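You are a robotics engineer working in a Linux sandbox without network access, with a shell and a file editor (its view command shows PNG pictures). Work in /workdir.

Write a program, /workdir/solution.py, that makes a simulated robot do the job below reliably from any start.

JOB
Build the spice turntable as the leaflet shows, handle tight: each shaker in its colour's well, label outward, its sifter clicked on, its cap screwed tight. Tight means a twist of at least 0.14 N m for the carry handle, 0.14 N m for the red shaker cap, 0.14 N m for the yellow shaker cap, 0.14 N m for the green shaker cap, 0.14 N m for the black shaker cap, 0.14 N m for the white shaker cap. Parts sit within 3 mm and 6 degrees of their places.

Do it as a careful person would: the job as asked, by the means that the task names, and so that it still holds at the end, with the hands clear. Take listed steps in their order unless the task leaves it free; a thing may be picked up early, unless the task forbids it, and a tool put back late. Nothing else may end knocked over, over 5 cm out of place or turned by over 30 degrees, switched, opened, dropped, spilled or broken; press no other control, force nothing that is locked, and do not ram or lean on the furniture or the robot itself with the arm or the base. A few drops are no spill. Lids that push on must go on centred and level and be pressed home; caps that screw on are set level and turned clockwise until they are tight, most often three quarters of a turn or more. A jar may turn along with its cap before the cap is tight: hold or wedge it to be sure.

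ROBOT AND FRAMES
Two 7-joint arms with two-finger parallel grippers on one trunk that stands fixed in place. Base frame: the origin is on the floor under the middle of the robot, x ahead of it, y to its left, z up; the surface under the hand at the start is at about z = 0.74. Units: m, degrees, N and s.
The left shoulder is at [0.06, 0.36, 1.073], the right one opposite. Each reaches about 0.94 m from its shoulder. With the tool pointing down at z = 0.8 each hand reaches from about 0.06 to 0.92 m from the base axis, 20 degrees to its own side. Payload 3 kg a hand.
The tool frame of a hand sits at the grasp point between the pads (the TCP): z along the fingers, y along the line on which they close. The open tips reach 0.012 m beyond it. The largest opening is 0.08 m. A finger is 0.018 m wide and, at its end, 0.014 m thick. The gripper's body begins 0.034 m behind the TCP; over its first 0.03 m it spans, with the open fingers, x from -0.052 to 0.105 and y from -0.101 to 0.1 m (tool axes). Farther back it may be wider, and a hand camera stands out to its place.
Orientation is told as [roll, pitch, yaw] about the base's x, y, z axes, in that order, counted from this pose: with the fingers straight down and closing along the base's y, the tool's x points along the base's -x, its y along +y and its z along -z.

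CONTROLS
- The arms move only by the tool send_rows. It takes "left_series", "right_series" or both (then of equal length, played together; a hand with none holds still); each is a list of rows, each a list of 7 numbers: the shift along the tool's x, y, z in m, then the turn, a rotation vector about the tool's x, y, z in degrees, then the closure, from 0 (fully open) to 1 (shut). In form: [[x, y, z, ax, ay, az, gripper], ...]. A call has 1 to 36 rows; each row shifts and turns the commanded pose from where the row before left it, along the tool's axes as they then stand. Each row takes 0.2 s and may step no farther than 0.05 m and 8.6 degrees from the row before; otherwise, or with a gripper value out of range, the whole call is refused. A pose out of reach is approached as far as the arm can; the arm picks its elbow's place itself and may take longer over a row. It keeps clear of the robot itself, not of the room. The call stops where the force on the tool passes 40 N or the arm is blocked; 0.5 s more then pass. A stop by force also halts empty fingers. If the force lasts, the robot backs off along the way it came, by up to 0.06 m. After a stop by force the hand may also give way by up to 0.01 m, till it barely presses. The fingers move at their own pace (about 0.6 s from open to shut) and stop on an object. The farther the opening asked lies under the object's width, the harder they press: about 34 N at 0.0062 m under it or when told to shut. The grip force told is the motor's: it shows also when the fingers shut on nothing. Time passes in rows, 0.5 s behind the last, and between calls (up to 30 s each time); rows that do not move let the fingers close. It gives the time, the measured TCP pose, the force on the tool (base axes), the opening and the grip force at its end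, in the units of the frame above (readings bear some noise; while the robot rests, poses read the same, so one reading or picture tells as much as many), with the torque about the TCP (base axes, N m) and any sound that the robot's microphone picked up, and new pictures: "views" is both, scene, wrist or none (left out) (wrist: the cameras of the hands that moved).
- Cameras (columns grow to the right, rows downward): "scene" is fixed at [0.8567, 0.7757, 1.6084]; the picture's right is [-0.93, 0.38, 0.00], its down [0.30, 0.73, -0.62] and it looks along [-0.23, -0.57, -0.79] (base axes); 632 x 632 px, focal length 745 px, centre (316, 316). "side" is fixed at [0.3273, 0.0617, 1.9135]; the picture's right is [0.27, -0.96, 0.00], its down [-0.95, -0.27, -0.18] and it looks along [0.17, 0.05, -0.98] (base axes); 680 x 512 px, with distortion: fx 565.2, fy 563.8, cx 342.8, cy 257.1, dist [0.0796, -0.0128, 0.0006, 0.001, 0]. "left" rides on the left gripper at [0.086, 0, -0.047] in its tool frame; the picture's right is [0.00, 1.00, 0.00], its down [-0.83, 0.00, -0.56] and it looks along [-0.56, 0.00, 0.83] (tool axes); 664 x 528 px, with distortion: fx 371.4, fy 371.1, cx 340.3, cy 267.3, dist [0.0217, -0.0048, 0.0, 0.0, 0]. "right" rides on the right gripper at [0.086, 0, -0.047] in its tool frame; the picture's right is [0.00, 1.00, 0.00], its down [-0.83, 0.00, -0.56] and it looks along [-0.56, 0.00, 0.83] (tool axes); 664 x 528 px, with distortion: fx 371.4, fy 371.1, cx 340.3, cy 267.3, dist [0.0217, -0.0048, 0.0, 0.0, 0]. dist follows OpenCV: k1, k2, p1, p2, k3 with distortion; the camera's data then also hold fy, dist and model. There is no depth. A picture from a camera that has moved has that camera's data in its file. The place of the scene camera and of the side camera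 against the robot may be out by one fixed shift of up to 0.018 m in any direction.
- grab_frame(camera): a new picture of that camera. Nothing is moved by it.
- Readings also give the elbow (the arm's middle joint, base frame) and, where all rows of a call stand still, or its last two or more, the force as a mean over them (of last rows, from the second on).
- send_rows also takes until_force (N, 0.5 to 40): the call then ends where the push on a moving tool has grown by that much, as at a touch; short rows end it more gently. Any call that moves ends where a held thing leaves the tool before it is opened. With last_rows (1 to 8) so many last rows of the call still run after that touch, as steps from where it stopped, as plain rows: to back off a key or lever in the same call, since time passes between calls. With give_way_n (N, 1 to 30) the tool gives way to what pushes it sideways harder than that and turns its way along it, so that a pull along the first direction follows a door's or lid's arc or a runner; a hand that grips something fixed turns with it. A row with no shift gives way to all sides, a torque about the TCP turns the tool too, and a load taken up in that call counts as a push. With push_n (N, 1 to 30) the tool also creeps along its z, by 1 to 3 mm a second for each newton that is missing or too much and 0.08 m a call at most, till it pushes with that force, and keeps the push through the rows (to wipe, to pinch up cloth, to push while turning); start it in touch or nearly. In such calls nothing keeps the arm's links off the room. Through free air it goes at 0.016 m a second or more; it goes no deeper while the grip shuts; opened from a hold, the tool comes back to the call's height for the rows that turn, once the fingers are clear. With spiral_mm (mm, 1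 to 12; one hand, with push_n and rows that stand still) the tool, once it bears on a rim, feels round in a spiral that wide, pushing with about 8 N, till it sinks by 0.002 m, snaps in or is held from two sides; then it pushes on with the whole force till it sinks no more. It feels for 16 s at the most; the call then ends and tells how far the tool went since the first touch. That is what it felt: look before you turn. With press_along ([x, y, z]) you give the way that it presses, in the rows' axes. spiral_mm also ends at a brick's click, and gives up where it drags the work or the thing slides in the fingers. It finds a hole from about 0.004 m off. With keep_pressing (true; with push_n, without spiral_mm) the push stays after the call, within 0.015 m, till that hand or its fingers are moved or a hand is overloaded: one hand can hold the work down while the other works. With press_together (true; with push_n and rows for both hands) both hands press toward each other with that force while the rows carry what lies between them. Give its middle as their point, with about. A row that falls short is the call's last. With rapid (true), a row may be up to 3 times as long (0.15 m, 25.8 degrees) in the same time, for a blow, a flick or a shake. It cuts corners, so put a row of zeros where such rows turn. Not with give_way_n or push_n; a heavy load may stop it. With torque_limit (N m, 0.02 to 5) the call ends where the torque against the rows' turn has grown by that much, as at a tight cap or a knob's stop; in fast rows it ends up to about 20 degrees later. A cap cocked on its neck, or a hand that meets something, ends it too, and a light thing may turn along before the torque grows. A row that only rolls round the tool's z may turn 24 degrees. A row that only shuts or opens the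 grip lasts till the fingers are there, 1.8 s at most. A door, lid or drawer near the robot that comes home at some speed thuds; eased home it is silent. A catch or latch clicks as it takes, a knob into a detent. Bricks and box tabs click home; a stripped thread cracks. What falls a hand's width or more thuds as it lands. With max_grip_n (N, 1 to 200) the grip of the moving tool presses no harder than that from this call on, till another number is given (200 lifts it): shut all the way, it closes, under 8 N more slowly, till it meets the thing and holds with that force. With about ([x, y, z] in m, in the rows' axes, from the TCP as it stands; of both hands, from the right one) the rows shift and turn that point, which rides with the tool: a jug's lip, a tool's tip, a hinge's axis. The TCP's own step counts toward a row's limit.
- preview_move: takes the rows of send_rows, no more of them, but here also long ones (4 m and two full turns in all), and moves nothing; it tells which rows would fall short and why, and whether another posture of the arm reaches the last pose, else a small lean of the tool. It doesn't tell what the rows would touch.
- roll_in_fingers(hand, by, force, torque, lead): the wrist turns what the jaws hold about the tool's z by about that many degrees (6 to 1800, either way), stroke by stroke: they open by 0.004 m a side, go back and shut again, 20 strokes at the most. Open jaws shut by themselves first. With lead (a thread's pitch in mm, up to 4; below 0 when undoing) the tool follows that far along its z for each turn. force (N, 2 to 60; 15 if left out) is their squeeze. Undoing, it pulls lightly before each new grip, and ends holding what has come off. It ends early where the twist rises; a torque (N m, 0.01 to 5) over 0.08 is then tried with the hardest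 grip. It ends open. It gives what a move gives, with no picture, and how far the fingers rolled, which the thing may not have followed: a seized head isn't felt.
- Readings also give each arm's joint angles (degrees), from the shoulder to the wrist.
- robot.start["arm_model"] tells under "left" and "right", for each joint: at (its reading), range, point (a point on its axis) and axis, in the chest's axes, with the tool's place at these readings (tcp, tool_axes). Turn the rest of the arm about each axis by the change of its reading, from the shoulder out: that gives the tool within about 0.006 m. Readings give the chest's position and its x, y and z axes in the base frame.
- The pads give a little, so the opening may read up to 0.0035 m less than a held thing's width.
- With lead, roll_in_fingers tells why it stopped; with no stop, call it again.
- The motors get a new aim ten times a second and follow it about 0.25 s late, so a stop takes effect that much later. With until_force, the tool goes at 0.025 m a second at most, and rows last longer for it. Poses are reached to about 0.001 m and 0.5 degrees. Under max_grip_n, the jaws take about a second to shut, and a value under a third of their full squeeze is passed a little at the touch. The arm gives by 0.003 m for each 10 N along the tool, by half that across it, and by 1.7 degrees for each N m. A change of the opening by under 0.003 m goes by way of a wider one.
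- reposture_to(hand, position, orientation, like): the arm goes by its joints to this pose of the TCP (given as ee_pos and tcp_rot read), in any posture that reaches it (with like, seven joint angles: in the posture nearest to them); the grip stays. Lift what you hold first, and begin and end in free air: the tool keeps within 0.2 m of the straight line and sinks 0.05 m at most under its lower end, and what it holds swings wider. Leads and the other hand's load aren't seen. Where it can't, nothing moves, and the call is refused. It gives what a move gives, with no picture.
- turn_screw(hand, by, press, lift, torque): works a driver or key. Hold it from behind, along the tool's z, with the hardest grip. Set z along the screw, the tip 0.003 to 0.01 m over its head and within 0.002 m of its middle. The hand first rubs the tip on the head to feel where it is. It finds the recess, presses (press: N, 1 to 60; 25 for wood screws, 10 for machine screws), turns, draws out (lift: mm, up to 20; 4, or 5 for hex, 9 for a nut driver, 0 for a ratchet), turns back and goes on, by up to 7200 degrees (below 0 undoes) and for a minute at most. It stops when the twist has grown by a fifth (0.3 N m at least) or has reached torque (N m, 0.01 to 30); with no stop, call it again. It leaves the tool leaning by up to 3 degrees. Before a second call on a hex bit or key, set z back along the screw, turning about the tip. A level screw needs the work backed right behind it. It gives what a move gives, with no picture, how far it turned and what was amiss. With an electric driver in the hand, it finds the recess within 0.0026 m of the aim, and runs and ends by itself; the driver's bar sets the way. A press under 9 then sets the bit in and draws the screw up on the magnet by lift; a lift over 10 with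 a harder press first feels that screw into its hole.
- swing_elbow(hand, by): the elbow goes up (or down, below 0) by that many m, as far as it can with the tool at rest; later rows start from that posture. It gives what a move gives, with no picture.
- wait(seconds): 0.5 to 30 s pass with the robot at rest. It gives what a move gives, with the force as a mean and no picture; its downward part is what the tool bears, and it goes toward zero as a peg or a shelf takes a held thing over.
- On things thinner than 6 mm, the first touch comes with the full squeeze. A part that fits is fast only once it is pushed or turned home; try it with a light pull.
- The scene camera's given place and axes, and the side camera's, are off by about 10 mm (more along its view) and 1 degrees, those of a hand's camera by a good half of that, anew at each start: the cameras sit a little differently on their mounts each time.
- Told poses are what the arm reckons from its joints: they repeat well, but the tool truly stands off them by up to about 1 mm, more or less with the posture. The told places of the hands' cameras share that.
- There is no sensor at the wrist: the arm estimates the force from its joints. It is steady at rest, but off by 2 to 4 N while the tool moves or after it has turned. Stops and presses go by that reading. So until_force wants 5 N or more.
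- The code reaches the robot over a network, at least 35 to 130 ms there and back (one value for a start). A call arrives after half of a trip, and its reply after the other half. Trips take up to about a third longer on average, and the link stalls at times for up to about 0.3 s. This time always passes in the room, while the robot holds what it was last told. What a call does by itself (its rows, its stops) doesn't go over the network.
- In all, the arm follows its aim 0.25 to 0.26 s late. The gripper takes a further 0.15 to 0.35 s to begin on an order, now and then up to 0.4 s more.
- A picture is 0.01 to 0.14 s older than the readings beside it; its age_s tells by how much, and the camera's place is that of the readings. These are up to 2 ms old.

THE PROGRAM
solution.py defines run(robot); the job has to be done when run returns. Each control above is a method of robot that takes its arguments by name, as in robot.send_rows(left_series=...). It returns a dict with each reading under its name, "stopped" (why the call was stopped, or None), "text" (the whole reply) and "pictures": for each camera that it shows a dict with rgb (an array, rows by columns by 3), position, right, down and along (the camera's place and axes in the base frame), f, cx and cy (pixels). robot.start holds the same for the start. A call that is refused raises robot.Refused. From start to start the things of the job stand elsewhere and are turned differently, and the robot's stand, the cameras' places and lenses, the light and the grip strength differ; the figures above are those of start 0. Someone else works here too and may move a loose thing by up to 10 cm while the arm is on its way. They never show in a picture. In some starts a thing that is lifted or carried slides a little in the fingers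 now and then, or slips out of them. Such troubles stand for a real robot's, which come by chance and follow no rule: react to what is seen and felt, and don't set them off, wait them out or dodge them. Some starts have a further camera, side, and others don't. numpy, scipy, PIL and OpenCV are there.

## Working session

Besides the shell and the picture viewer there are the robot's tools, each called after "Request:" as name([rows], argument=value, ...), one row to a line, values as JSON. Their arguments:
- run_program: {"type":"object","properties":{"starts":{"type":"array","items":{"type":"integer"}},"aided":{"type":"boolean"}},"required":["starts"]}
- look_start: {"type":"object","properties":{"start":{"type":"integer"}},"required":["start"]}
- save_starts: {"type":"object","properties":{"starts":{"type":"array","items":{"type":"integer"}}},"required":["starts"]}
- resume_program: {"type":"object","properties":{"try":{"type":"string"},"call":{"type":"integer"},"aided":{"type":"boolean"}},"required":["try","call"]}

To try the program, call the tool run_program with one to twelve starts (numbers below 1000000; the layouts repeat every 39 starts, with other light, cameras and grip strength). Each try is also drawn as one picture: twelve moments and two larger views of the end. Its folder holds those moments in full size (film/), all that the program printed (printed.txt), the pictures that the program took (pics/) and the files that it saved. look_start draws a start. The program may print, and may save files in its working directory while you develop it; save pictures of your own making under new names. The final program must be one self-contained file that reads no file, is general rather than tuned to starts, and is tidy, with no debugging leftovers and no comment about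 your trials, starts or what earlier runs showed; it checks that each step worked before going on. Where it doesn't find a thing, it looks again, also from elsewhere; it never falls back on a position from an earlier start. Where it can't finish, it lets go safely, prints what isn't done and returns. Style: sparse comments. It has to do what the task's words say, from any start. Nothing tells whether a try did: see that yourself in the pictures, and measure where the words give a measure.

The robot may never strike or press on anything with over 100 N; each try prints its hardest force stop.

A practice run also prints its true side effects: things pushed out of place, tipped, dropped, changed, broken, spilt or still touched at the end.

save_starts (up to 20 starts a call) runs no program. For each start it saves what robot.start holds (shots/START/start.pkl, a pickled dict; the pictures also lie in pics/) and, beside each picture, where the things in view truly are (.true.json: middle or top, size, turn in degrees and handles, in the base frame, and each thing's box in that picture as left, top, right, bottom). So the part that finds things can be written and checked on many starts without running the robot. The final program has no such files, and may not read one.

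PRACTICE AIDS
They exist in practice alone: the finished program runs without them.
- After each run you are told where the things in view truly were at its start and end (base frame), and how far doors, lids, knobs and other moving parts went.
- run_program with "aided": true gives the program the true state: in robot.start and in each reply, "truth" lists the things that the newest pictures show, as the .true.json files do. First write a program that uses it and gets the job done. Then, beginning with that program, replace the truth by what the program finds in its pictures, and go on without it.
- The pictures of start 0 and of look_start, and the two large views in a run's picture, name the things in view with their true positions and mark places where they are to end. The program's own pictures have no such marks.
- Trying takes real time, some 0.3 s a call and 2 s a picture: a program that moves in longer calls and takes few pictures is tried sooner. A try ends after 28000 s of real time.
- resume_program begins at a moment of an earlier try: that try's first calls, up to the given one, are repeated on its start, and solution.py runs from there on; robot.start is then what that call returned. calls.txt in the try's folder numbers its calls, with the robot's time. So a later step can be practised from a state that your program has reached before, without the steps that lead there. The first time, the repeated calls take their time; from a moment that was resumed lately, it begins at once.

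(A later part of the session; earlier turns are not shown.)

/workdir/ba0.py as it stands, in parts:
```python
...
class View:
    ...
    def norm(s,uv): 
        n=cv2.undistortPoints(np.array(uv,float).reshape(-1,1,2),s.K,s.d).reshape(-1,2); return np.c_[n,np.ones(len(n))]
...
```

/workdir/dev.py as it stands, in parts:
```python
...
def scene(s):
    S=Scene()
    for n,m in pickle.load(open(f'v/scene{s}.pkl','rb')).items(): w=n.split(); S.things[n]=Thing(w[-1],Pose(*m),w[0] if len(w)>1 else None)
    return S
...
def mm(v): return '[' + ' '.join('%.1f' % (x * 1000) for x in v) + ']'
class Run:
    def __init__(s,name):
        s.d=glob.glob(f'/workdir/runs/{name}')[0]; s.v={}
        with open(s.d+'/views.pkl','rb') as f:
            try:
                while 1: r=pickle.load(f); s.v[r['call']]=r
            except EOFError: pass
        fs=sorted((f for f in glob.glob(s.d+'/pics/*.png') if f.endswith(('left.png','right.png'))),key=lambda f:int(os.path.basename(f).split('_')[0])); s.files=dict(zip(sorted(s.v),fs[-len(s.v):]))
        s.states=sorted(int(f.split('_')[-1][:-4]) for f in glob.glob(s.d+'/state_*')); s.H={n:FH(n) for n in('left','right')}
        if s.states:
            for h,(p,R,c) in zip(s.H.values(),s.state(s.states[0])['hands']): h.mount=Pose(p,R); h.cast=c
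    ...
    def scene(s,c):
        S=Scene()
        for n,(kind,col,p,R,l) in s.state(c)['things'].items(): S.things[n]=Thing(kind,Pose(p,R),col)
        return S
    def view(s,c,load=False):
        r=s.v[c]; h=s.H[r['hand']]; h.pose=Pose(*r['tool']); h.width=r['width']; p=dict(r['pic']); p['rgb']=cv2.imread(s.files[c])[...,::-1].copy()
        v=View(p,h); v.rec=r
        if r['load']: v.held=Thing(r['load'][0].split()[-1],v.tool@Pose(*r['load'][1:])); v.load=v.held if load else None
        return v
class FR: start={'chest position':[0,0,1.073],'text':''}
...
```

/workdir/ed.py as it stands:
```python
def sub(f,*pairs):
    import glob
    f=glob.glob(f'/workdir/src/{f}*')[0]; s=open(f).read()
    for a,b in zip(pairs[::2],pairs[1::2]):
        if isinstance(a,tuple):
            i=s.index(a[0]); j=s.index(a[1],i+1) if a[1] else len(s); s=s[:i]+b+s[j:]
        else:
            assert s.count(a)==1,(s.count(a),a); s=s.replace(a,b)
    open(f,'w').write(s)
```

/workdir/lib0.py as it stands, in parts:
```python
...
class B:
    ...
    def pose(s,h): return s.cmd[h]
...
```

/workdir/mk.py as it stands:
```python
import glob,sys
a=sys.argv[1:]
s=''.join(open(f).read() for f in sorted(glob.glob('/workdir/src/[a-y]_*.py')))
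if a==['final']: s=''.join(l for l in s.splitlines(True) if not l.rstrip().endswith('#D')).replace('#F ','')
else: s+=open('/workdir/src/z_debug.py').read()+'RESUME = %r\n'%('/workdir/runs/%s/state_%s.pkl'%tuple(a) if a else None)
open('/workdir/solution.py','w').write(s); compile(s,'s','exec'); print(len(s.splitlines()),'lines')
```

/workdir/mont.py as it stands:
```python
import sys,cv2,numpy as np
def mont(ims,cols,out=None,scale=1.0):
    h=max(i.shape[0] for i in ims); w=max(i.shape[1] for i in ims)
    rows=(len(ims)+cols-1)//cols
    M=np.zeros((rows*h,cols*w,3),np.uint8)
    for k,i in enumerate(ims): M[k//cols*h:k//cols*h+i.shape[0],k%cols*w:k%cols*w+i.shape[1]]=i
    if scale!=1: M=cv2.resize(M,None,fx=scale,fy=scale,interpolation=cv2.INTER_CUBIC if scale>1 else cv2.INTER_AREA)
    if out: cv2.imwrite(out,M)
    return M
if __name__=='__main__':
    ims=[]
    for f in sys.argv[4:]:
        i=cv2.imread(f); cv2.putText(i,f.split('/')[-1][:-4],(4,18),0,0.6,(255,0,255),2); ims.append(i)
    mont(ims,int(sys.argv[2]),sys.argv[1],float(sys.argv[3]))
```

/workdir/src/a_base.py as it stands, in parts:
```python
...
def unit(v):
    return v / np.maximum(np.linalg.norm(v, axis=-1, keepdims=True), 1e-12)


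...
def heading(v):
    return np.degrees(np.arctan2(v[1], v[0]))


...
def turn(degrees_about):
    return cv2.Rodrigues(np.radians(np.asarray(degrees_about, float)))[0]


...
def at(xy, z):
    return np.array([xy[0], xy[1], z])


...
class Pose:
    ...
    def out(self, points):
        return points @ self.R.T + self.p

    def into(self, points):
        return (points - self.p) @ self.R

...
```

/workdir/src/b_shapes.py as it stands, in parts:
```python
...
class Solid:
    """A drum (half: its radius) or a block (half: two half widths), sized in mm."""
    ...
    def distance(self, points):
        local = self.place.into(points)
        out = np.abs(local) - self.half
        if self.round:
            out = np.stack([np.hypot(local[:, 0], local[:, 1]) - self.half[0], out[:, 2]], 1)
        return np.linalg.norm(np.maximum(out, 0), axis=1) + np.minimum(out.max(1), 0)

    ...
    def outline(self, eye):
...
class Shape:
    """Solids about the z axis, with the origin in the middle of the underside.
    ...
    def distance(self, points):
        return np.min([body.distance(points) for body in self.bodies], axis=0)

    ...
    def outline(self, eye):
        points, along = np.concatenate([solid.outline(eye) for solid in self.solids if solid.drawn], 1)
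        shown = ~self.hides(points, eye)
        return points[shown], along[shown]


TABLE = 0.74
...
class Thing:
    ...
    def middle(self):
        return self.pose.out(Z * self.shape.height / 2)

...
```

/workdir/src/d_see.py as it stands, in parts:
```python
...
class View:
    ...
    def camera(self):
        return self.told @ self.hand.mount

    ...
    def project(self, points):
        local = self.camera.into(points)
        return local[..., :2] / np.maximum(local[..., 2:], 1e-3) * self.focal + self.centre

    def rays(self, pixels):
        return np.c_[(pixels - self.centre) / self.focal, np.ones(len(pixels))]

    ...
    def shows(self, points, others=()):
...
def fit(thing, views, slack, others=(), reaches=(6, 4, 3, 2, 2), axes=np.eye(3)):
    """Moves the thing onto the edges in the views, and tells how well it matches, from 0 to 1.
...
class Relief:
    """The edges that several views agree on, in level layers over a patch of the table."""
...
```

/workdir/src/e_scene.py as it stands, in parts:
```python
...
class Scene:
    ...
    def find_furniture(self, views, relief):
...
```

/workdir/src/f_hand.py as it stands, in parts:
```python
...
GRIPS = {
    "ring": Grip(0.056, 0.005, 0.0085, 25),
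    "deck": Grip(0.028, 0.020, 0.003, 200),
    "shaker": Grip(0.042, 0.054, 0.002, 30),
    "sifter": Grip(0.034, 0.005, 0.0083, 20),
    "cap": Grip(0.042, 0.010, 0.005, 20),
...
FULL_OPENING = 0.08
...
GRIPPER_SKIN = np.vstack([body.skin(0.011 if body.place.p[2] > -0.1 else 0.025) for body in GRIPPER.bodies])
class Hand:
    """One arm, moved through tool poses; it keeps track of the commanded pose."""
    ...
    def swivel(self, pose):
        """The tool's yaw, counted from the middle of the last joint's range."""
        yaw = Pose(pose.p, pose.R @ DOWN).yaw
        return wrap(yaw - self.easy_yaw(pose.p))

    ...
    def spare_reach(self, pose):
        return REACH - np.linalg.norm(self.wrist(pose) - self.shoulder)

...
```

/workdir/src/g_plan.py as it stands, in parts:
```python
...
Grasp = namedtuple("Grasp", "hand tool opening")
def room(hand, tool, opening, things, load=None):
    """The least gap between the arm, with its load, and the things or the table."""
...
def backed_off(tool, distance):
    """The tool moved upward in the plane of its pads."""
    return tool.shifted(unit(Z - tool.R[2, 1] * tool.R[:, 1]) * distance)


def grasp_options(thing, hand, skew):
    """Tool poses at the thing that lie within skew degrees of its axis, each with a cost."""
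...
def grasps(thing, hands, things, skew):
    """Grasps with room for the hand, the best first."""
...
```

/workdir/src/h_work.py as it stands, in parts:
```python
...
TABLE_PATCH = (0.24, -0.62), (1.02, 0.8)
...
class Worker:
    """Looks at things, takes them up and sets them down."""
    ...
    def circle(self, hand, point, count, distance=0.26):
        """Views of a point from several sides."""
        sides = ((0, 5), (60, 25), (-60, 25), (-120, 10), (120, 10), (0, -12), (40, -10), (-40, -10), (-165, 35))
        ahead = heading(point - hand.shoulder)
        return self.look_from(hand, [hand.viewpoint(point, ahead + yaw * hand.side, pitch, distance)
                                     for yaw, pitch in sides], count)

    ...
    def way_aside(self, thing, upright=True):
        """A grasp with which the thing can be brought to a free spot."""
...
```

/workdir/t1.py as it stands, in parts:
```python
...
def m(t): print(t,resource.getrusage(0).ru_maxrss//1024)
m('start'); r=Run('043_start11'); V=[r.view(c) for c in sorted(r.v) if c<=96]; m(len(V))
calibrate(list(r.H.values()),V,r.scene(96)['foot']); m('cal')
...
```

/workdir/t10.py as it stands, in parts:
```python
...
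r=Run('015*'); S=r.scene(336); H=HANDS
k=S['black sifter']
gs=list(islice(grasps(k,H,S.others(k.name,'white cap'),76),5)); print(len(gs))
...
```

View /workdir/v/o.png

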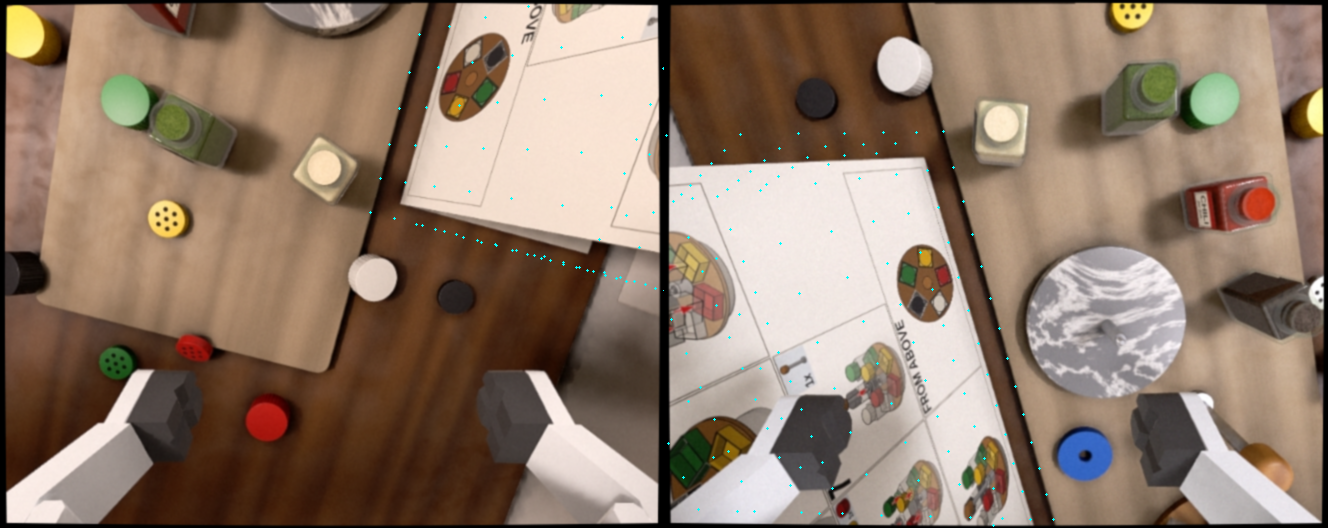

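```bash
cd /workdir && cat > t3.py <<'E'
from dev import *
seen=set()
for d in sorted(glob.glob('runs/04[013]_*')+glob.glob('runs/032*')):
    if not os.path.exists(d+'/views.pkl'): continue
    r=Run(os.path.basename(d)); T=r.v[max(r.v)]['truth']; l=T.get('turntable leaflet'); b=T.get('turntable board')
    if l and b and r.states:
        S=r.scene(0); print(d[5:],l['size'],l['yaw'],mm(np.subtract(l['centre'],b['centre'])),'mine',mm(S['leaflet'].pose.p-b['centre']),round(S['leaflet'].pose.tilt),mm(S['board'].middle-b['centre']),b['size'])
r=Run('043_start11'); S=r.scene(470); t=S['black sifter']
V=[r.view(c) for c in sorted(r.v) if c<=96]; W=sorted([v for v in V if v.shows(t.skin).all()],key=lambda v:np.linalg.norm(v.camera.p-t.middle))[:2]
def tri(px):
    A=0;b=0
    for v,p in zip(W,px):
        d=unit(v.rays(np.array([p],float))[0]@v.camera.R.T); M=np.eye(3)-np.outer(d,d); A=A+M; b=b+M@v.camera.p
    return np.linalg.solve(A,b)
c=tri([(401,203),(923-664,157)]); print(c)
for v,p in ((W[0],(657,252)),(W[1],(6,167)),(W[0],(588,253))):
    d=v.rays(np.array([p],float))[0]@v.camera.R.T; q=v.camera.p+d*(c[1]-v.camera.p[1])/d[1]; print(q,np.degrees(np.arctan2(q[2]-c[2],q[0]-c[0])))
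E
python3 t3.py
```

```text
[ 0.8149 -0.0236  0.7478]
[ 0.9173 -0.0236  0.9262] 60.13616079213953
[ 0.9113 -0.0236  0.9117] 59.512834739777844
[ 0.9937 -0.0236  0.7645] 5.337290583287607
```

```bash
cd /workdir && python3 - <<'E'
from ed import sub
sub('b_','Shape(Solid((148.5, 210), 0, 0), Solid((148.5, 210), -180, 0, drawn=False))','Shape(Solid((153, 194), 0, 0), Solid((153, 194), -170, 0, drawn=False))')
sub('e_','turn(-Y * 54)) @ Pose(X * 0.1485)','turn(-Y * 60)) @ Pose(X * 0.153)','for behind in (0.156, 0.17)','for behind in (0.16, 0.17, 0.18)')
sub('g_',('def grasps(thing','def deliveries'),'''def grasps(thing, hands, things, skew):
    """Grasps with room for the hand, the best first. In a tight place, one finger may push the thing to the middle."""
    width, waiting = GRIPS[thing.kind].width, []
    sweep = ((FULL_OPENING - width) / 2 - 0.004) * (skew > 30 and thing.kind in ("sifter", "cap"))
    styles = [(0.005, 0)] if thing.kind == "deck" else [(0.008, 0), (0.003, 0)]
    styles += [(0.004, sweep), (0.004, -sweep)] if sweep else []
    options = sorted((option for hand in hands for option in grasp_options(thing, hand, skew)), key=itemgetter(0))
    for cost, hand, centred in options[:2500] + [(np.inf, None, None)]:
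        waiting.sort(key=itemgetter(0))
        while waiting and waiting[0][0] <= cost:
            yield waiting.pop(0)[1]
        if hand is None or thing.distance(centred.out(GRIPPER_SKIN)).min() < 0.002:
            continue
        for gap, aside in styles:
            tool, opening = centred @ Pose(Y * aside), width + 2 * (gap + abs(aside))
            spare = room(hand, tool, opening, things)
            if spare > 0.001:
                spare = min(spare, room(hand, backed_off(tool, 0.03), opening, things))
            if spare > 0.001:
                tight = max(0.012 - spare, 0) + 0.008 - gap + abs(aside) / 2
                waiting.append((cost + 300 * tight, Grasp(hand, tool, opening)))
            if not -0.005 - sweep < spare < 0.012:
                break


''')
E
cat > t3.py <<'E'
from dev import *
Hand.can_follow=lambda *a:True
for n in ('041_start16','041_start10','041_start15','032_start18','043_start11'):
    r=Run(n); S=r.scene(470); V=[r.view(c) for c in sorted(r.v) if r.states[0]-97<c<=r.states[0]]
    S.find_furniture(V,Relief(V,*TABLE_PATCH)); L=S['leaflet']; print(n,mm(L.pose.p-S['board'].pose.p),round(L.pose.tilt,1),round(L.match,2))
t=S['black sifter']; w=Worker(FR); w.scene=S; w.can_follow=lambda *a:True; S.things.pop('white cap',0)
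for p in ((.893,-.098),(.893,-.085),(.9,-.08),(.87,-.07),(.85,-.06)):
    t.pose=Pose(at(p,TABLE)); t0=time.time(); g=w.way_aside(t); print(p,g and (mm(g.tool.into(t.middle)),round(g.tool.tilt),round(g.hand.swivel(g.tool)),round(g.hand.spare_reach(g.tool),4),g.opening,round(room(g.hand,g.tool,g.opening,[L]),4)),round(time.time()-t0,1))
t.pose=Pose(at((.893,-.098),TABLE)); ims=[]
for v in sorted([v for v in V if v.shows(t.skin).all()],key=lambda v:np.linalg.norm(v.camera.p-t.middle))[:2]:
    im=v.rgb[...,::-1].copy()
    for p in v.project(L.pose.out(L.shape.outline(L.pose.into(v.camera.p))[0])): cv2.circle(im,tuple(np.clip(p,-9,9999).astype(int)),2,(255,0,255),-1)
    ims.append(im[:380])
cv2.imwrite('v/o.png',np.hstack(ims))
E
python3 t3.py
```

```text
041_start16 [248.1 -31.9 136.8] 59.3 0.76
041_start10 [257.3 25.1 137.9] 59.9 0.72
041_start15 [245.1 -16.2 137.4] 59.7 0.7
032_start18 [251.9 2.5 137.8] 59.5 0.73
043_start11 [251.3 0.0 138.0] 59.8 0.78
(0.893, -0.098) ('[-3.5 0.0 11.8]', 135, 148, np.float64(0.0044), 0.05, np.float64(0.006)) 0.3
(0.893, -0.085) ('[-7.7 0.0 10.5]', 130, 147, np.float64(-0.0005), 0.05, np.float64(0.0013)) 0.3
(0.9, -0.08) None 0.3
(0.87, -0.07) ('[-3.2 -0.0 12.1]', 140, 145, np.float64(0.0142), 0.05, np.float64(0.0018)) 0.8
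(0.85, -0.06) ('[-2.9 -19.0 12.4]', 145, 146, np.float64(0.021), 0.08, np.float64(0.001)) 1.8
```

View /workdir/v/o.png

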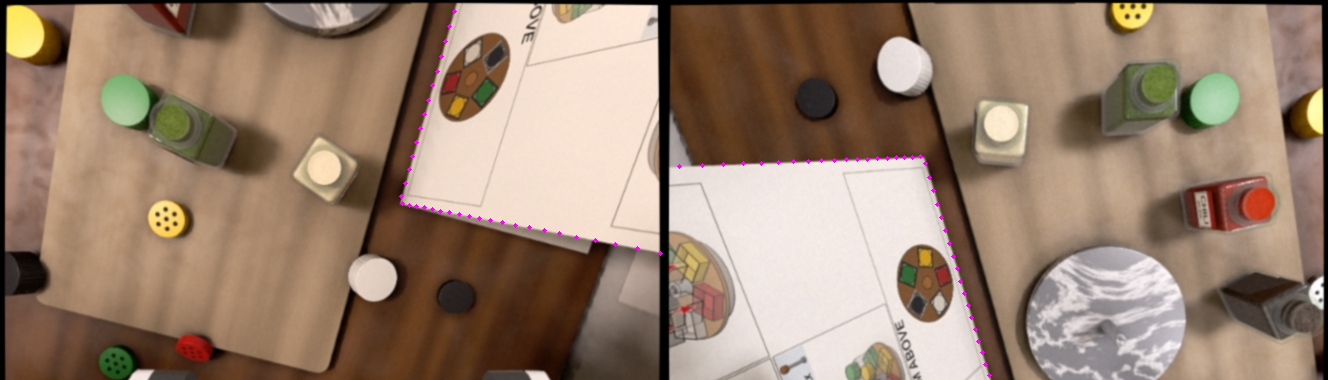

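```bash
cd /workdir && cat > t3.py <<'E'
from dev import *
ims=[]
for n in ('041_start16','041_start10'):
    r=Run(n); S=r.scene(470); V=[r.view(c) for c in sorted(r.v) if r.states[0]-97<c<=r.states[0]]
    S.find_furniture(V,Relief(V,*TABLE_PATCH)); L=S['leaflet']
    for side in (-1,1):
        P=L.pose.out(np.array([[x,side*.194,0] for x in np.linspace(-.153,.153,20)]))
        v=max(V,key=lambda v:v.shows(P).sum()); im=v.rgb[...,::-1].copy()
        for p in v.project(L.pose.out(L.shape.outline(L.pose.into(v.camera.p))[0])): cv2.circle(im,tuple(np.clip(p,-9,9999).astype(int)),3,(255,0,255),-1)
        ims.append(cv2.resize(im,None,fx=.5,fy=.5,interpolation=cv2.INTER_AREA))
cv2.imwrite('v/o.png',np.hstack(ims))
E
python3 t3.py
```

```text
(no output)
```

View /workdir/v/o.png

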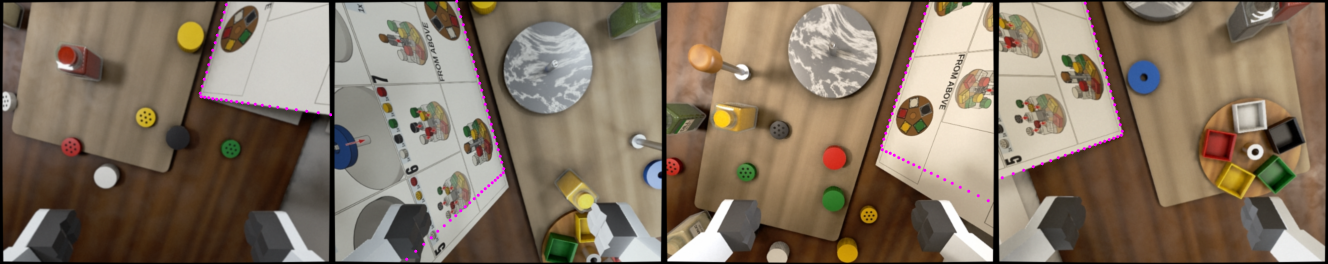

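```bash
cd /workdir && sed -i 's/(153, 194)/(148.5, 210)/g' src/b_* && sed -i 's/X \* 0.153/X * 0.1485/; s/for behind in (0.16, 0.17, 0.18)/for behind in (0.165, 0.175, 0.185)/' src/e_* && cat > t3.py <<'E'
from dev import *
from multiprocessing import Pool
def one(n):
    r=Run(n); S=r.scene(470); V=[r.view(c) for c in sorted(r.v) if r.states[0]-97<c<=r.states[0]]
    S.find_furniture(V,Relief(V,*TABLE_PATCH)); L=S['leaflet']; out=[n,mm(L.pose.p-S['board'].pose.p),round(L.pose.tilt,1),round(heading(L.pose.R[:,1]),1),round(L.match,2)]
    M=max((fit(Thing('leaflet',Pose(L.pose.p,turn(Z*a)@turn(Y*b)@L.pose.R)@Pose(-Z*.1485*np.radians(b))),V,(5,5,3,.02,2,2),reaches=(10,6,4,2)) for a in (-3,0,3) for b in (-4,0,4)),key=attrgetter('match'))
    return out+['free',mm(M.pose.p-S['board'].pose.p),round(M.pose.tilt,1),round(heading(M.pose.R[:,1]),1),round(M.match,2)]
with Pool(2) as p:
    for o in p.map(one,('041_start16','041_start10','041_start15','032_start18','043_start11','041_start4','041_start6','041_start7','041_start9','041_start13')): print(*o)
E
python3 t3.py
```

```text
041_start16 [244.6 -15.5 133.8] 59.8 89.8 0.88 free [244.6 -15.6 133.9] 59.8 89.8 0.88
041_start10 [254.1 8.6 134.7] 60.1 89.4 0.82 free [253.3 8.4 135.2] 60.5 89.5 0.86
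041_start15 [242.1 0.3 134.5] 59.8 90.1 0.86 free [242.0 0.3 134.7] 59.9 90.1 0.86
032_start18 [249.9 18.4 133.7] 59.4 89.8 0.87 free [250.2 18.5 133.7] 59.3 89.8 0.88
043_start11 [248.6 16.2 134.4] 59.9 90.3 0.93 free [248.5 16.2 134.6] 59.9 90.3 0.93
041_start4 [242.8 -0.3 134.4] 59.9 90.0 0.84 free [242.3 -0.3 134.8] 60.1 90.0 0.84
041_start6 [247.1 -0.4 134.7] 59.9 88.5 0.83 free [246.5 -0.5 135.3] 60.3 88.5 0.87
041_start7 [243.1 0.4 133.6] 60.1 90.0 0.77 free [242.8 0.3 133.9] 60.2 90.0 0.78
041_start9 [251.6 -11.8 133.6] 59.7 89.8 0.91 free [251.8 -11.8 133.7] 59.5 89.8 0.91
041_start13 [240.2 17.5 134.2] 60.0 90.0 0.91 free [240.2 17.5 134.4] 60.0 90.0 0.91
```

```bash
cd /workdir && ls && wc -l src/* && python3 mk.py && wc -l solution.py && free -m && nproc
```

```text
ba0.py
cal0.npy
dev.py
ed.py
exp.txt
lg.sh
lib0.py
m1.py
m2.py
m3.py
meas.py
mk.py
mont.py
pics
runs
shots
shots.py
solution.py
src
start0
stats.py
t1.py
t10.py
t11.py
t2.py
t3.py
t4.py
t5.py
t6.py
t7.py
t8.py
t9.py
v
  108 src/a_base.py
  177 src/b_shapes.py
  235 src/d_see.py
  177 src/e_scene.py
  213 src/f_hand.py
  152 src/g_plan.py
  331 src/h_work.py
  387 src/i_build.py
   46 src/z_debug.py
 1826 total
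1827 lines
1827 solution.py
               total        used        free      shared  buff/cache   available
Mem:            3984         358        3349          13         508        3626
Swap:              0           0           0
2
```

```bash
cd /workdir && cat src/a_base.py src/b_shapes.py src/d_see.py
```

```text
"""Builds the spice turntable: ring, deck, shakers, sifters, caps, handle."""
from collections import namedtuple
from contextlib import suppress
from functools import cache, cached_property
from itertools import combinations, islice, product
from operator import attrgetter, itemgetter

import cv2
import numpy as np
from scipy.optimize import least_squares
from scipy.spatial.transform import Rotation

X, Y, Z = np.eye(3)
DOWN = np.diag([-1.0, 1.0, -1.0])


class Trouble(Exception):
    """A step did not work; the caller may try it again."""


class OutOfReach(Trouble):
    """A move was not begun, since the arm could not finish it."""


class SeatMoved(Trouble):
    """The part that another one is to go on is not where it was."""


# ---------------------------------------------------------------- geometry

def unit(v):
    return v / np.maximum(np.linalg.norm(v, axis=-1, keepdims=True), 1e-12)


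def wrap(angle, middle=0.0, period=360.0):
    return (angle - middle + period / 2) % period - period / 2 + middle


def heading(v):
    return np.degrees(np.arctan2(v[1], v[0]))


def toward(angle):
    a = np.radians(angle)
    return np.stack([np.cos(a), np.sin(a), np.zeros_like(a)], -1)


def turn(degrees_about):
    return cv2.Rodrigues(np.radians(np.asarray(degrees_about, float)))[0]


def lean_of(axis):
    """The rotation vector, in degrees, that tips the vertical onto axis."""
    hinge = np.array([-axis[1], axis[0], 0.0])
    size = np.linalg.norm(hinge)
    return (hinge / size if size > 1e-9 else X) * np.degrees(np.arctan2(size, axis[2]))


def at(xy, z):
    return np.array([xy[0], xy[1], z])


def apart(a, b):
    return float(np.hypot(a[0] - b[0], a[1] - b[1]))


class Pose:
    def __init__(self, p=(0.0, 0.0, 0.0), R=np.eye(3)):
        self.p, self.R = np.array(p, float), np.array(R, float)

    def __matmul__(self, other):
        return Pose(self.p + self.R @ other.p, self.R @ other.R)

    def inverse(self):
        return Pose(-self.p @ self.R, self.R.T)

    def out(self, points):
        return points @ self.R.T + self.p

    def into(self, points):
        return (points - self.p) @ self.R

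    def shifted(self, by):
        return Pose(self.p + by, self.R)

    def spun(self, angle):
        return Pose(self.p, turn(Z * angle) @ self.R)

    def at_height(self, z):
        return Pose(at(self.p, z), self.R)

    @property
    def axis(self):
        return self.R[:, 2]

    @property
    def tilt(self):
        return float(np.linalg.norm(lean_of(self.axis)))

    @property
    def yaw(self):
        return heading(turn(-lean_of(self.axis)) @ self.R[:, 0])


def tool_axes(yaw, pitch=0.0):
    return turn(Z * yaw) @ turn(Y * pitch) @ DOWN


# ---------------------------------------------------------------- shapes

class Solid:
    """A drum (half: its radius) or a block (half: two half widths), sized in mm."""

    def __init__(self, half, low, high, bevel=0.0, place=Pose(), opaque=True, drawn=True):
        self.round, self.opaque, self.drawn, self.bevel = np.isscalar(half), opaque, drawn, bevel / 1000
        self.half = np.append(np.broadcast_to(half, 2), (high - low) / 2) / 1000
        self.place = place @ Pose(Z * (low + high) / 2000)

    def distance(self, points):
        local = self.place.into(points)
        out = np.abs(local) - self.half
        if self.round:
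            out = np.stack([np.hypot(local[:, 0], local[:, 1]) - self.half[0], out[:, 2]], 1)
        return np.linalg.norm(np.maximum(out, 0), axis=1) + np.minimum(out.max(1), 0)

    def hides(self, points, eye):
        start = self.place.into(points)
        ray = self.place.into(eye) - start + 1e-9
        half = self.half - 0.0002 - self.bevel / 2
        ends = np.sort([(-half - start) / ray, (half - start) / ray], axis=0)
        enter, leave = np.maximum(ends[0].max(1), 0), np.minimum(ends[1].min(1), 1)
        if self.round:
            start, ray = start[:, :2], ray[:, :2]
            length = (ray ** 2).sum(1)
            nearest = -(start * ray).sum(1) / length
            chord = np.sqrt(np.maximum(nearest ** 2 - ((start ** 2).sum(1) - half[0] ** 2) / length, 0))
            enter, leave = np.maximum(enter, nearest - chord), np.minimum(leave, nearest + chord)
        return enter < leave

    @cached_property
    def creases(self):
        """Points on the edges, with the normals of the two faces that meet there."""
        core, found = self.half - self.bevel, []
        faces = (Z, -Z) if self.half[2] else (Z,)
        if self.round:
            out = toward(180 * spread(np.pi * self.half[0], 60))
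            found = [(out * core + face * core, out, face) for face in faces]
        else:
            pairs = list(product((X, Y, -X, -Y), faces))
            pairs += list(product((X, -X), (Y, -Y))) if self.half[2] else []
            for a, b in pairs:
                run = np.abs(np.cross(a, b)) * core
                found.append(((a + b) * core + np.outer(spread(run.sum(), 30), run), a, b))
        return np.concatenate([np.broadcast_arrays(*edge) for edge in found], 1)

    def outline(self, eye):
        eye = self.place.into(eye)
        points, a, b = self.creases
        along, sight = np.cross(a, b), eye - points
        facing = ((a * sight).sum(1) > 0).astype(int) + ((b * sight).sum(1) > 0)
        shown = facing == 1 if self.bevel else facing > 0
        if not self.half[2]:
            shown = sight[:, 2] > 0
        out = unit(np.cross(along, sight))
        points = points + self.bevel * out * np.sign((out * (a + b)).sum(1, keepdims=True))
        points, along = points[shown], along[shown]
        if self.round and self.half[2] and apart(eye, Z) > 1.5 * self.half[0]:
            graze = np.degrees(np.arccos(self.half[0] / apart(eye, Z)))
            rise = self.half[2] - self.bevel
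            for side in (-graze, graze):
                line = toward(heading(eye) + side) * self.half[0] + np.outer(spread(rise, 30), Z * rise)
                points, along = np.vstack([points, line]), np.vstack([along, 0 * line + Z])
        return self.place.out(points), along @ self.place.R.T

    def skin(self, spacing):
        axes = [np.linspace(-1, 1, int(2 * half / spacing) + 2) for half in self.half]
        grid = np.array(list(product(*axes)))
        grid = grid[np.abs(grid).max(1) == 1]
        if self.round:
            grid[:, :2] = unit(grid[:, :2]) * np.abs(grid[:, :2]).max(1, keepdims=True)
        return self.place.out(grid * self.half)


def spread(half_length, most):
    count = int(np.clip(half_length / 0.0017, 2, most))
    return (np.arange(count) + 0.5) * 2 / count - 1


class Shape:
    """Solids about the z axis, with the origin in the middle of the underside.

    period: the turn after which it looks the same (0: any); sure: the match that leaves no doubt that it is seen.
    """

    def __init__(self, *solids, period=0, sure=0.62):
        self.solids, self.period, self.sure = solids, period, sure
        self.bodies = [solid for solid in solids if solid.half[2]]
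        corners = np.vstack([solid.skin(1.0) for solid in solids])
        self.height = corners[:, 2].max()
        self.radius = np.hypot(corners[:, 0], corners[:, 1]).max()

    @cached_property
    def skin(self):
        return np.vstack([body.skin(max(0.005, body.half.max() / 6)) for body in self.bodies])

    def distance(self, points):
        return np.min([body.distance(points) for body in self.bodies], axis=0)

    def hides(self, points, eye):
        return np.any([body.hides(points, eye) for body in self.bodies if body.opaque], axis=0)

    def outline(self, eye):
        points, along = np.concatenate([solid.outline(eye) for solid in self.solids if solid.drawn], 1)
        shown = ~self.hides(points, eye)
        return points[shown], along[shown]


TABLE = 0.74
BOARD = TABLE + 0.012
COLOURS = ("red", "yellow", "green", "black", "white")
COLOURED = ("shaker", "sifter", "cap")
PARTS = ["foot", "ring", "deck", *(f"{colour} {kind}" for kind in COLOURED for colour in COLOURS), "handle"]
WELLS = {colour: Pose(toward(72.0 * i) * 0.062, turn(Z * 72 * i)) for i, colour in enumerate(COLOURS)}
SHAPES = {
    "board": Shape(Solid((150, 380), 0, 12), period=180),
    "leaflet": Shape(Solid((148.5, 210), 0, 0), Solid((148.5, 210), -170, 0, drawn=False)),
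    "foot": Shape(Solid(75, 0, 18), Solid(6, 18, 55.5), Solid(3, 55.5, 63), sure=0.5),
    "ring": Shape(Solid(28, 0, 9), Solid(6.3, 9, 9)),
    "deck": Shape(Solid(94.4, 0, 7), Solid(14, 7, 28), Solid(6.3, 28, 28),
                  *(Solid((25, 25), 7, 25, place=well) for well in WELLS.values()), period=72, sure=0.5),
    "shaker": Shape(Solid((21, 21), 0, 66, 4.5, opaque=False), Solid(14.5, 69, 82, opaque=False),
                    Solid(17.3, 69, 69), Solid((18.5, 18.5), 3, 63, 4), Solid(12, 63, 77.5), period=90, sure=0.45),
    "sifter": Shape(Solid(17, 0, 9), Solid(2, 9, 9)),
    "cap": Shape(Solid(21, 0, 20)),
    "handle": Shape(Solid(13, 0, 8), Solid(6, 8, 87), Solid(16, 87, 112, 6), sure=0.52),
    "rim": Shape(Solid(94.4, 0, 7)),
    "turntable": Shape(Solid(94.4, 0, 123)),
}


class Thing:
    def __init__(self, kind, pose, colour=None):
        self.kind, self.shape, self.pose, self.colour = kind, SHAPES[kind], pose, colour
        self.match, self.turned, self.misses = 0.0, 0.0, []
        self.labelled = self.inverted = False

    @property
    def name(self):
        return f"{self.colour} {self.kind}" if self.colour else self.kind

    @property
    def certainty(self):
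        return self.match / self.shape.sure

    @property
    def middle(self):
        return self.pose.out(Z * self.shape.height / 2)

    @property
    def skin(self):
        return self.pose.out(self.shape.skin)

    def distance(self, points):
        return self.shape.distance(self.pose.into(points))

    def overlaps(self, other):
        return apart(self.middle, other.middle) < 0.3 and min(
            a.distance(np.vstack([b.skin, b.middle])).min() for a, b in ((self, other), (other, self))) < -0.004

    def hides(self, points, eye):
        sight = unit(points.mean(0) - eye)
        off = np.linalg.norm(np.cross(self.middle - eye, sight))
        if off > np.hypot(self.shape.radius, self.shape.height / 2) + np.ptp(points, axis=0).max():
            return np.zeros(len(points), bool)
        return self.shape.hides(self.pose.into(points), self.pose.into(eye))


@cache
def fingers(opening):
    """Both fingers, in the tool's frame."""
    return Shape(*(Solid((9, half), low, high, place=Pose(Y * side * (opening / 2 + middle / 1000)))
                   for side in (-1, 1)
                   for middle, half, low, high in ((7, 7, -10, 12), (11, 9, -22, -10), (16, 11, -40, -22))))


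# ---------------------------------------------------------------- seeing

class View:
    """A picture of a hand camera, freed of distortion."""

    def __init__(self, picture, hand):
        self.focal = np.array([picture["f"], picture.get("fy", picture["f"])])
        self.centre = np.array([picture["cx"], picture["cy"]])
        self.K = np.vstack([np.c_[np.diag(self.focal), self.centre], Z])
        rgb = cv2.undistort(picture["rgb"], self.K, np.array(picture.get("dist", [0] * 5), float))
        self.grey = cv2.cvtColor(rgb, cv2.COLOR_RGB2GRAY)
        self.tone = cv2.GaussianBlur((rgb.astype(np.uint16) + 25) * 128, (7, 7), 0.7)
        axes = np.array([picture["right"], picture["down"], picture["along"]]).T
        self.told = Pose(picture["position"], Rotation.from_matrix(axes).as_matrix())
        self.hand, self.tool, self.fingers = hand, hand.pose, fingers(round(hand.width, 3))
        self.load = hand.load and Thing(hand.load.kind, hand.pose @ hand.hold)

    @property
    def camera(self):
        return self.told @ self.hand.mount

    @property
    def finger_row(self):
        return int(self.project(self.tool.out(np.array([[0.012, 0, 0.015]])))[0, 1])

    def project(self, points):
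        local = self.camera.into(points)
        return local[..., :2] / np.maximum(local[..., 2:], 1e-3) * self.focal + self.centre

    def rays(self, pixels):
        return np.c_[(pixels - self.centre) / self.focal, np.ones(len(pixels))]

    def meet(self, rays, height):
        rays = rays @ self.camera.R.T
        return self.camera.p + rays * (height - self.camera.p[2]) / rays[:, 2:]

    def shows(self, points, others=()):
        pixels, eye = self.project(points), self.camera.p
        shown = ((pixels > 8) & (pixels < np.subtract(self.grey.shape[::-1], 9))).all(1)
        if shown.any():
            shown &= ~self.fingers.hides(self.tool.into(points), self.tool.into(eye))
            for other in filter(None, (self.load, *others)):
                shown &= ~other.hides(points, eye)
        return shown

    def sample(self, pixels):
        return cv2.remap(self.tone, pixels.astype(np.float32), None, cv2.INTER_CUBIC,
                         borderMode=cv2.BORDER_REPLICATE).astype(np.float32)

    def edges_near(self, points, along, reach):
        """For each point, the plane through the eye and the edge found beside it, and that edge's strength."""
        pixels = self.project(points)
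        run = unit(self.project(points + 1e-4 * along) - pixels)
        across = run[:, ::-1] * (1, -1)
        steps = np.arange(-np.ceil(reach) - 1.5, np.ceil(reach) + 1.6, 0.5)
        line = pixels[:, None] + across[:, None] * steps[:, None]
        strips = np.array([self.sample(line + k * run[:, None]) for k in (-1.5, 0, 1.5)])
        strips /= strips.mean((0, 2), keepdims=True)
        tone = strips.mean(0)
        rise = np.linalg.norm(tone[:, 4:] - tone[:, :-4], axis=2)
        askew = np.linalg.norm(strips[2] - strips[0], axis=2)[:, 3:-3] / 1.5
        before, rise, after, steps = rise[:, :-2], rise[:, 1:-1], rise[:, 2:], steps[3:-3]
        clean = np.maximum(rise - askew, 0) * ((rise > before) & (rise >= after))
        best = (np.sqrt(clean) * np.exp(-(steps / reach) ** 2)).argmax(1)
        pick = np.arange(len(best)), best
        offset = steps[best] + 0.25 * ((after - before) / np.maximum(2 * rise - before - after, 1e-3))[pick]
        rays = self.rays(pixels + across * offset[:, None])
        planes = np.cross(rays, np.c_[run, np.zeros(len(best))]) @ self.camera.R.T
        depth = self.camera.into(points)[:, 2:]
        return planes * self.focal[0] / depth, clean[pick] ** 2 / (clean[pick] ** 2 + 0.06 ** 2)


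def fit(thing, views, slack, others=(), reaches=(6, 4, 3, 2, 2), axes=np.eye(3)):
    """Moves the thing onto the edges in the views, and tells how well it matches, from 0 to 1.

    slack: how far it is expected to shift (mm) and turn (degrees) along and about the axes.
    """
    stiffness = np.diag(1 / np.r_[np.divide(slack[:3], 1000), np.radians(slack[3:])] ** 2)
    moved = np.zeros(6)
    rim = thing.pose.out(thing.shape.outline(thing.pose.into(Z * 100))[0])
    views = [view for view in views if view.shows(rim).mean() > 0.2]
    for reach in reaches:
        rows, misses, strengths = [], [], []
        for view in views:
            points, along = thing.shape.outline(thing.pose.into(view.camera.p))
            points, along = thing.pose.out(points), along @ thing.pose.R.T
            shown = view.shows(points, others)
            if shown.any():
                points = points[shown]
                zoom = max(1.0, 0.2 / np.linalg.norm(thing.middle - view.camera.p))
                planes, strength = view.edges_near(points, along[shown], reach * zoom)
                rows.append(np.c_[planes @ axes, np.cross(points - thing.middle, planes) @ axes] / zoom)
                misses.append(((points - view.camera.p) * planes).sum(1) / zoom)
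                strengths.append(strength)
        if sum(map(len, rows)) < 15:
            thing.match = 0.0
            return thing
        rows, misses, strengths = np.vstack(rows), np.concatenate(misses), np.concatenate(strengths)
        weighted = rows.T * strengths / (1 + (3 * misses / reach) ** 2)
        step = -np.linalg.solve(weighted @ rows + stiffness, weighted @ misses + stiffness @ moved)
        moved += step
        thing.pose = Pose(thing.middle + axes @ step[:3], turn(np.degrees(axes @ step[3:]))) \
            @ thing.pose.shifted(-thing.middle)
    thing.match = float(np.mean(strengths * np.exp(-(misses / 1.3) ** 2)))
    return thing


def refit(thing, views, slack, others=(), starts=()):
    """The thing as the views show it, near its own pose or one of the other starts."""
    def trial(start):
        return fit(Thing(thing.kind, start, thing.colour), views, slack, others)

    seen = trial(thing.pose)
    if seen.certainty < 1.05:
        starts = [*starts, *(thing.pose.shifted(toward(60.0 * way) * 0.0035) for way in range(6))]
        best = max(map(trial, starts), key=attrgetter("match"))
        return best if best.match > seen.match + 0.03 else seen
    return seen


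def sight_of_load(view, kind, hold, enough):
    """Where the view shows a held part in the tool's frame, and how well it matches there.

    If it does not match well enough where it is expected, it is sought where it may have slid to.
    """
    def trial(start, slack):
        seen = fit(Thing(kind, view.tool @ start), [view], np.multiply((1, 1, 1, 0.1, 1.5, 1.5), slack),
                   axes=view.tool.R, reaches=(4, 3, 2, 2))
        return view.tool.inverse() @ seen.pose, seen.match

    view.load = None
    sight = trial(hold, 0.3)
    if sight[1] >= enough and np.linalg.norm(sight[0].p - hold.p) < 0.0015:
        return sight
    return max((trial(Pose((x / 1000, 0, z / 1000), turn(Y * pitch)) @ hold, 1.5)
                for x, z, pitch in product((0, -3, 3), (0, -3, 3, 6, 9), (0, -6, 6))), key=itemgetter(1))


def calibrate(hands, views, foot):
    """Finds how each camera truly sits on its hand, from points seen in several views."""
    sift, matcher, marks, pairs = cv2.SIFT_create(1500, contrastThreshold=0.02), cv2.BFMatcher(), [], []
    top = foot.pose.out(Z * 0.018)
    for view in views:
        spots, codes = sift.detectAndCompute(view.grey[:view.finger_row - 25], None)
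        if len(spots) > 10:
            marks.append((view, view.rays(np.array([spot.pt for spot in spots]) - 0.25), codes))
    for (a, rays_a, codes_a), (b, rays_b, codes_b) in combinations(marks, 2):
        same = np.array([(best.queryIdx, best.trainIdx) for best, second in matcher.knnMatch(codes_a, codes_b, 2)
                         if best.distance < 0.7 * second.distance])
        if len(same) > 8 and np.linalg.norm(a.told.p - b.told.p) > 0.03:
            rolled = np.linalg.norm(a.tool.p - b.tool.p) < 0.005
            same = same[::len(same) // (400 if rolled else 30) + 1]
            rays_a, rays_b = rays_a[same[:, 0]], rays_b[same[:, 1]]
            on_foot = np.linalg.norm(a.meet(rays_a, top[2]) - top, axis=1) < 0.065
            pairs.append((a, b, rays_a, rays_b, on_foot))

    def misses(offsets, height=None):
        height = height or top[2] + offsets[-1] * 0.01
        for hand, offset in zip(hands, offsets[:-1].reshape(-1, 6)):
            hand.mount = Pose(offset[:3] * 0.01, turn(offset[3:]))
        found = [offsets]
        for a, b, rays_a, rays_b, on_foot in pairs:
            between = a.camera.inverse() @ b.camera
            essential = np.cross(between.p, between.R.T).T
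            lines_a, lines_b = rays_b @ essential.T, rays_a @ essential
            scale = np.sqrt((lines_a[:, :2] ** 2 + lines_b[:, :2] ** 2).sum(1))
            found.append((a.focal[0] * (rays_a * lines_a).sum(1) / scale)[~on_foot])
            found.append(700 * (a.meet(rays_a, height) - b.meet(rays_b, height))[on_foot, :2].ravel())
        return np.concatenate(found)

    offsets = np.zeros(6 * len(hands) + 1)
    for pixels in (6.0, 1.5):
        offsets = least_squares(misses, offsets, loss="cauchy", f_scale=pixels, xtol=1e-3).x
    height = min((TABLE + 0.018, BOARD + 0.018), key=lambda z: abs(top[2] + offsets[-1] * 0.01 - z))
    log("foot top", top[2] + offsets[-1] * 0.01, offsets.round(2))  #D
    offsets = least_squares(misses, offsets, loss="cauchy", f_scale=0.7, xtol=1e-3, args=(height,)).x
    return int((np.abs(misses(offsets, height)) < 1).sum())


class Relief:
    """The edges that several views agree on, in level layers over a patch of the table."""

    CELL, RISE = 0.002, 0.004

    def __init__(self, views, low, high):
        self.views, self.low, self.layers = views, np.array(low), {}
        self.size = tuple(int(n) for n in np.subtract(high, low) / self.CELL)
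        x, y = (self.low[i] + self.CELL * np.arange(self.size[i], dtype=np.float32) for i in (0, 1))
        self.weights = []
        for view in views:
            eye = view.camera.p
            slant = np.hypot(x - eye[0], y[:, None] - eye[1]) / (eye[2] - TABLE)
            self.weights.append(np.clip(2.2 - 1.7 * slant, 0, 1).astype(np.float16))

    def layer(self, level):
        """Edge directions as complex numbers with doubled angles."""
        if level not in self.layers:
            total, count = 0, 0.3
            for view, weight in zip(self.views, self.weights):
                tone, weight = np.log(view.tone[:view.finger_row], dtype=np.float32), weight.astype(np.float32)
                corner = at(self.low, TABLE + level * self.RISE) - view.camera.p
                warp = view.K @ view.camera.R.T @ np.c_[X * self.CELL, Y * self.CELL, corner]
                flat = cv2.warpPerspective(tone, warp, self.size, borderValue=(np.nan,) * 3,
                                           flags=cv2.WARP_INVERSE_MAP | cv2.INTER_LINEAR)
                dx, dy = cv2.Sobel(flat, -1, 1, 0), cv2.Sobel(flat, -1, 0, 1)
                xx, yy, xy = (cv2.transform(both, np.ones((1, 3))) for both in (dx * dx, dy * dy, dx * dy))
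                grain = (xx - yy + 2j * xy) * (weight / (xx + yy + 0.6))
                seen = np.isfinite(xx + yy)
                total, count = total + np.where(seen, grain, 0), count + seen * weight
            self.layers[level] = total / count
        return self.layers[level]

    def match(self, shape, pose):
        """How well the shape, seen from above and shifted to each cell, lies on edges."""
        points, along = shape.outline(pose.into(Z * 100))
        points, along = pose.out(points), along @ pose.R.T
        cells = np.round((points - Z * TABLE) / (self.CELL, self.CELL, self.RISE)).astype(int)
        skip = len(cells) // 70 + 1
        total = np.zeros(self.size[::-1], np.float32)
        for (i, j, level), run in zip(cells[::skip], along[::skip]):
            into, out_of = (tuple(slice(max(k, 0), min(k, 0) or None) for k in shift) for shift in ((-j, -i), (j, i)))
            total[into] -= (self.layer(level)[out_of] * np.complex64(complex(run[0], -run[1]) ** 2)).real
        return total / len(cells[::skip])

    def candidates(self, kind, stances, count):
        best, which = np.zeros(self.size[::-1], np.float32), np.zeros(self.size[::-1], int)
        for index, pose in enumerate(stances):
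            score = self.match(SHAPES[kind], pose)
            which[score > best] = index
            best = np.maximum(best, score)
        peaks = np.argwhere((best == cv2.dilate(best, np.ones((9, 9)))) & (best > 0.1))
        for j, i in sorted(peaks, key=lambda peak: -best[tuple(peak)])[:count]:
            yield Thing(kind, stances[which[j, i]].shifted(at(self.low + np.multiply((i, j), self.CELL), 0)))
```

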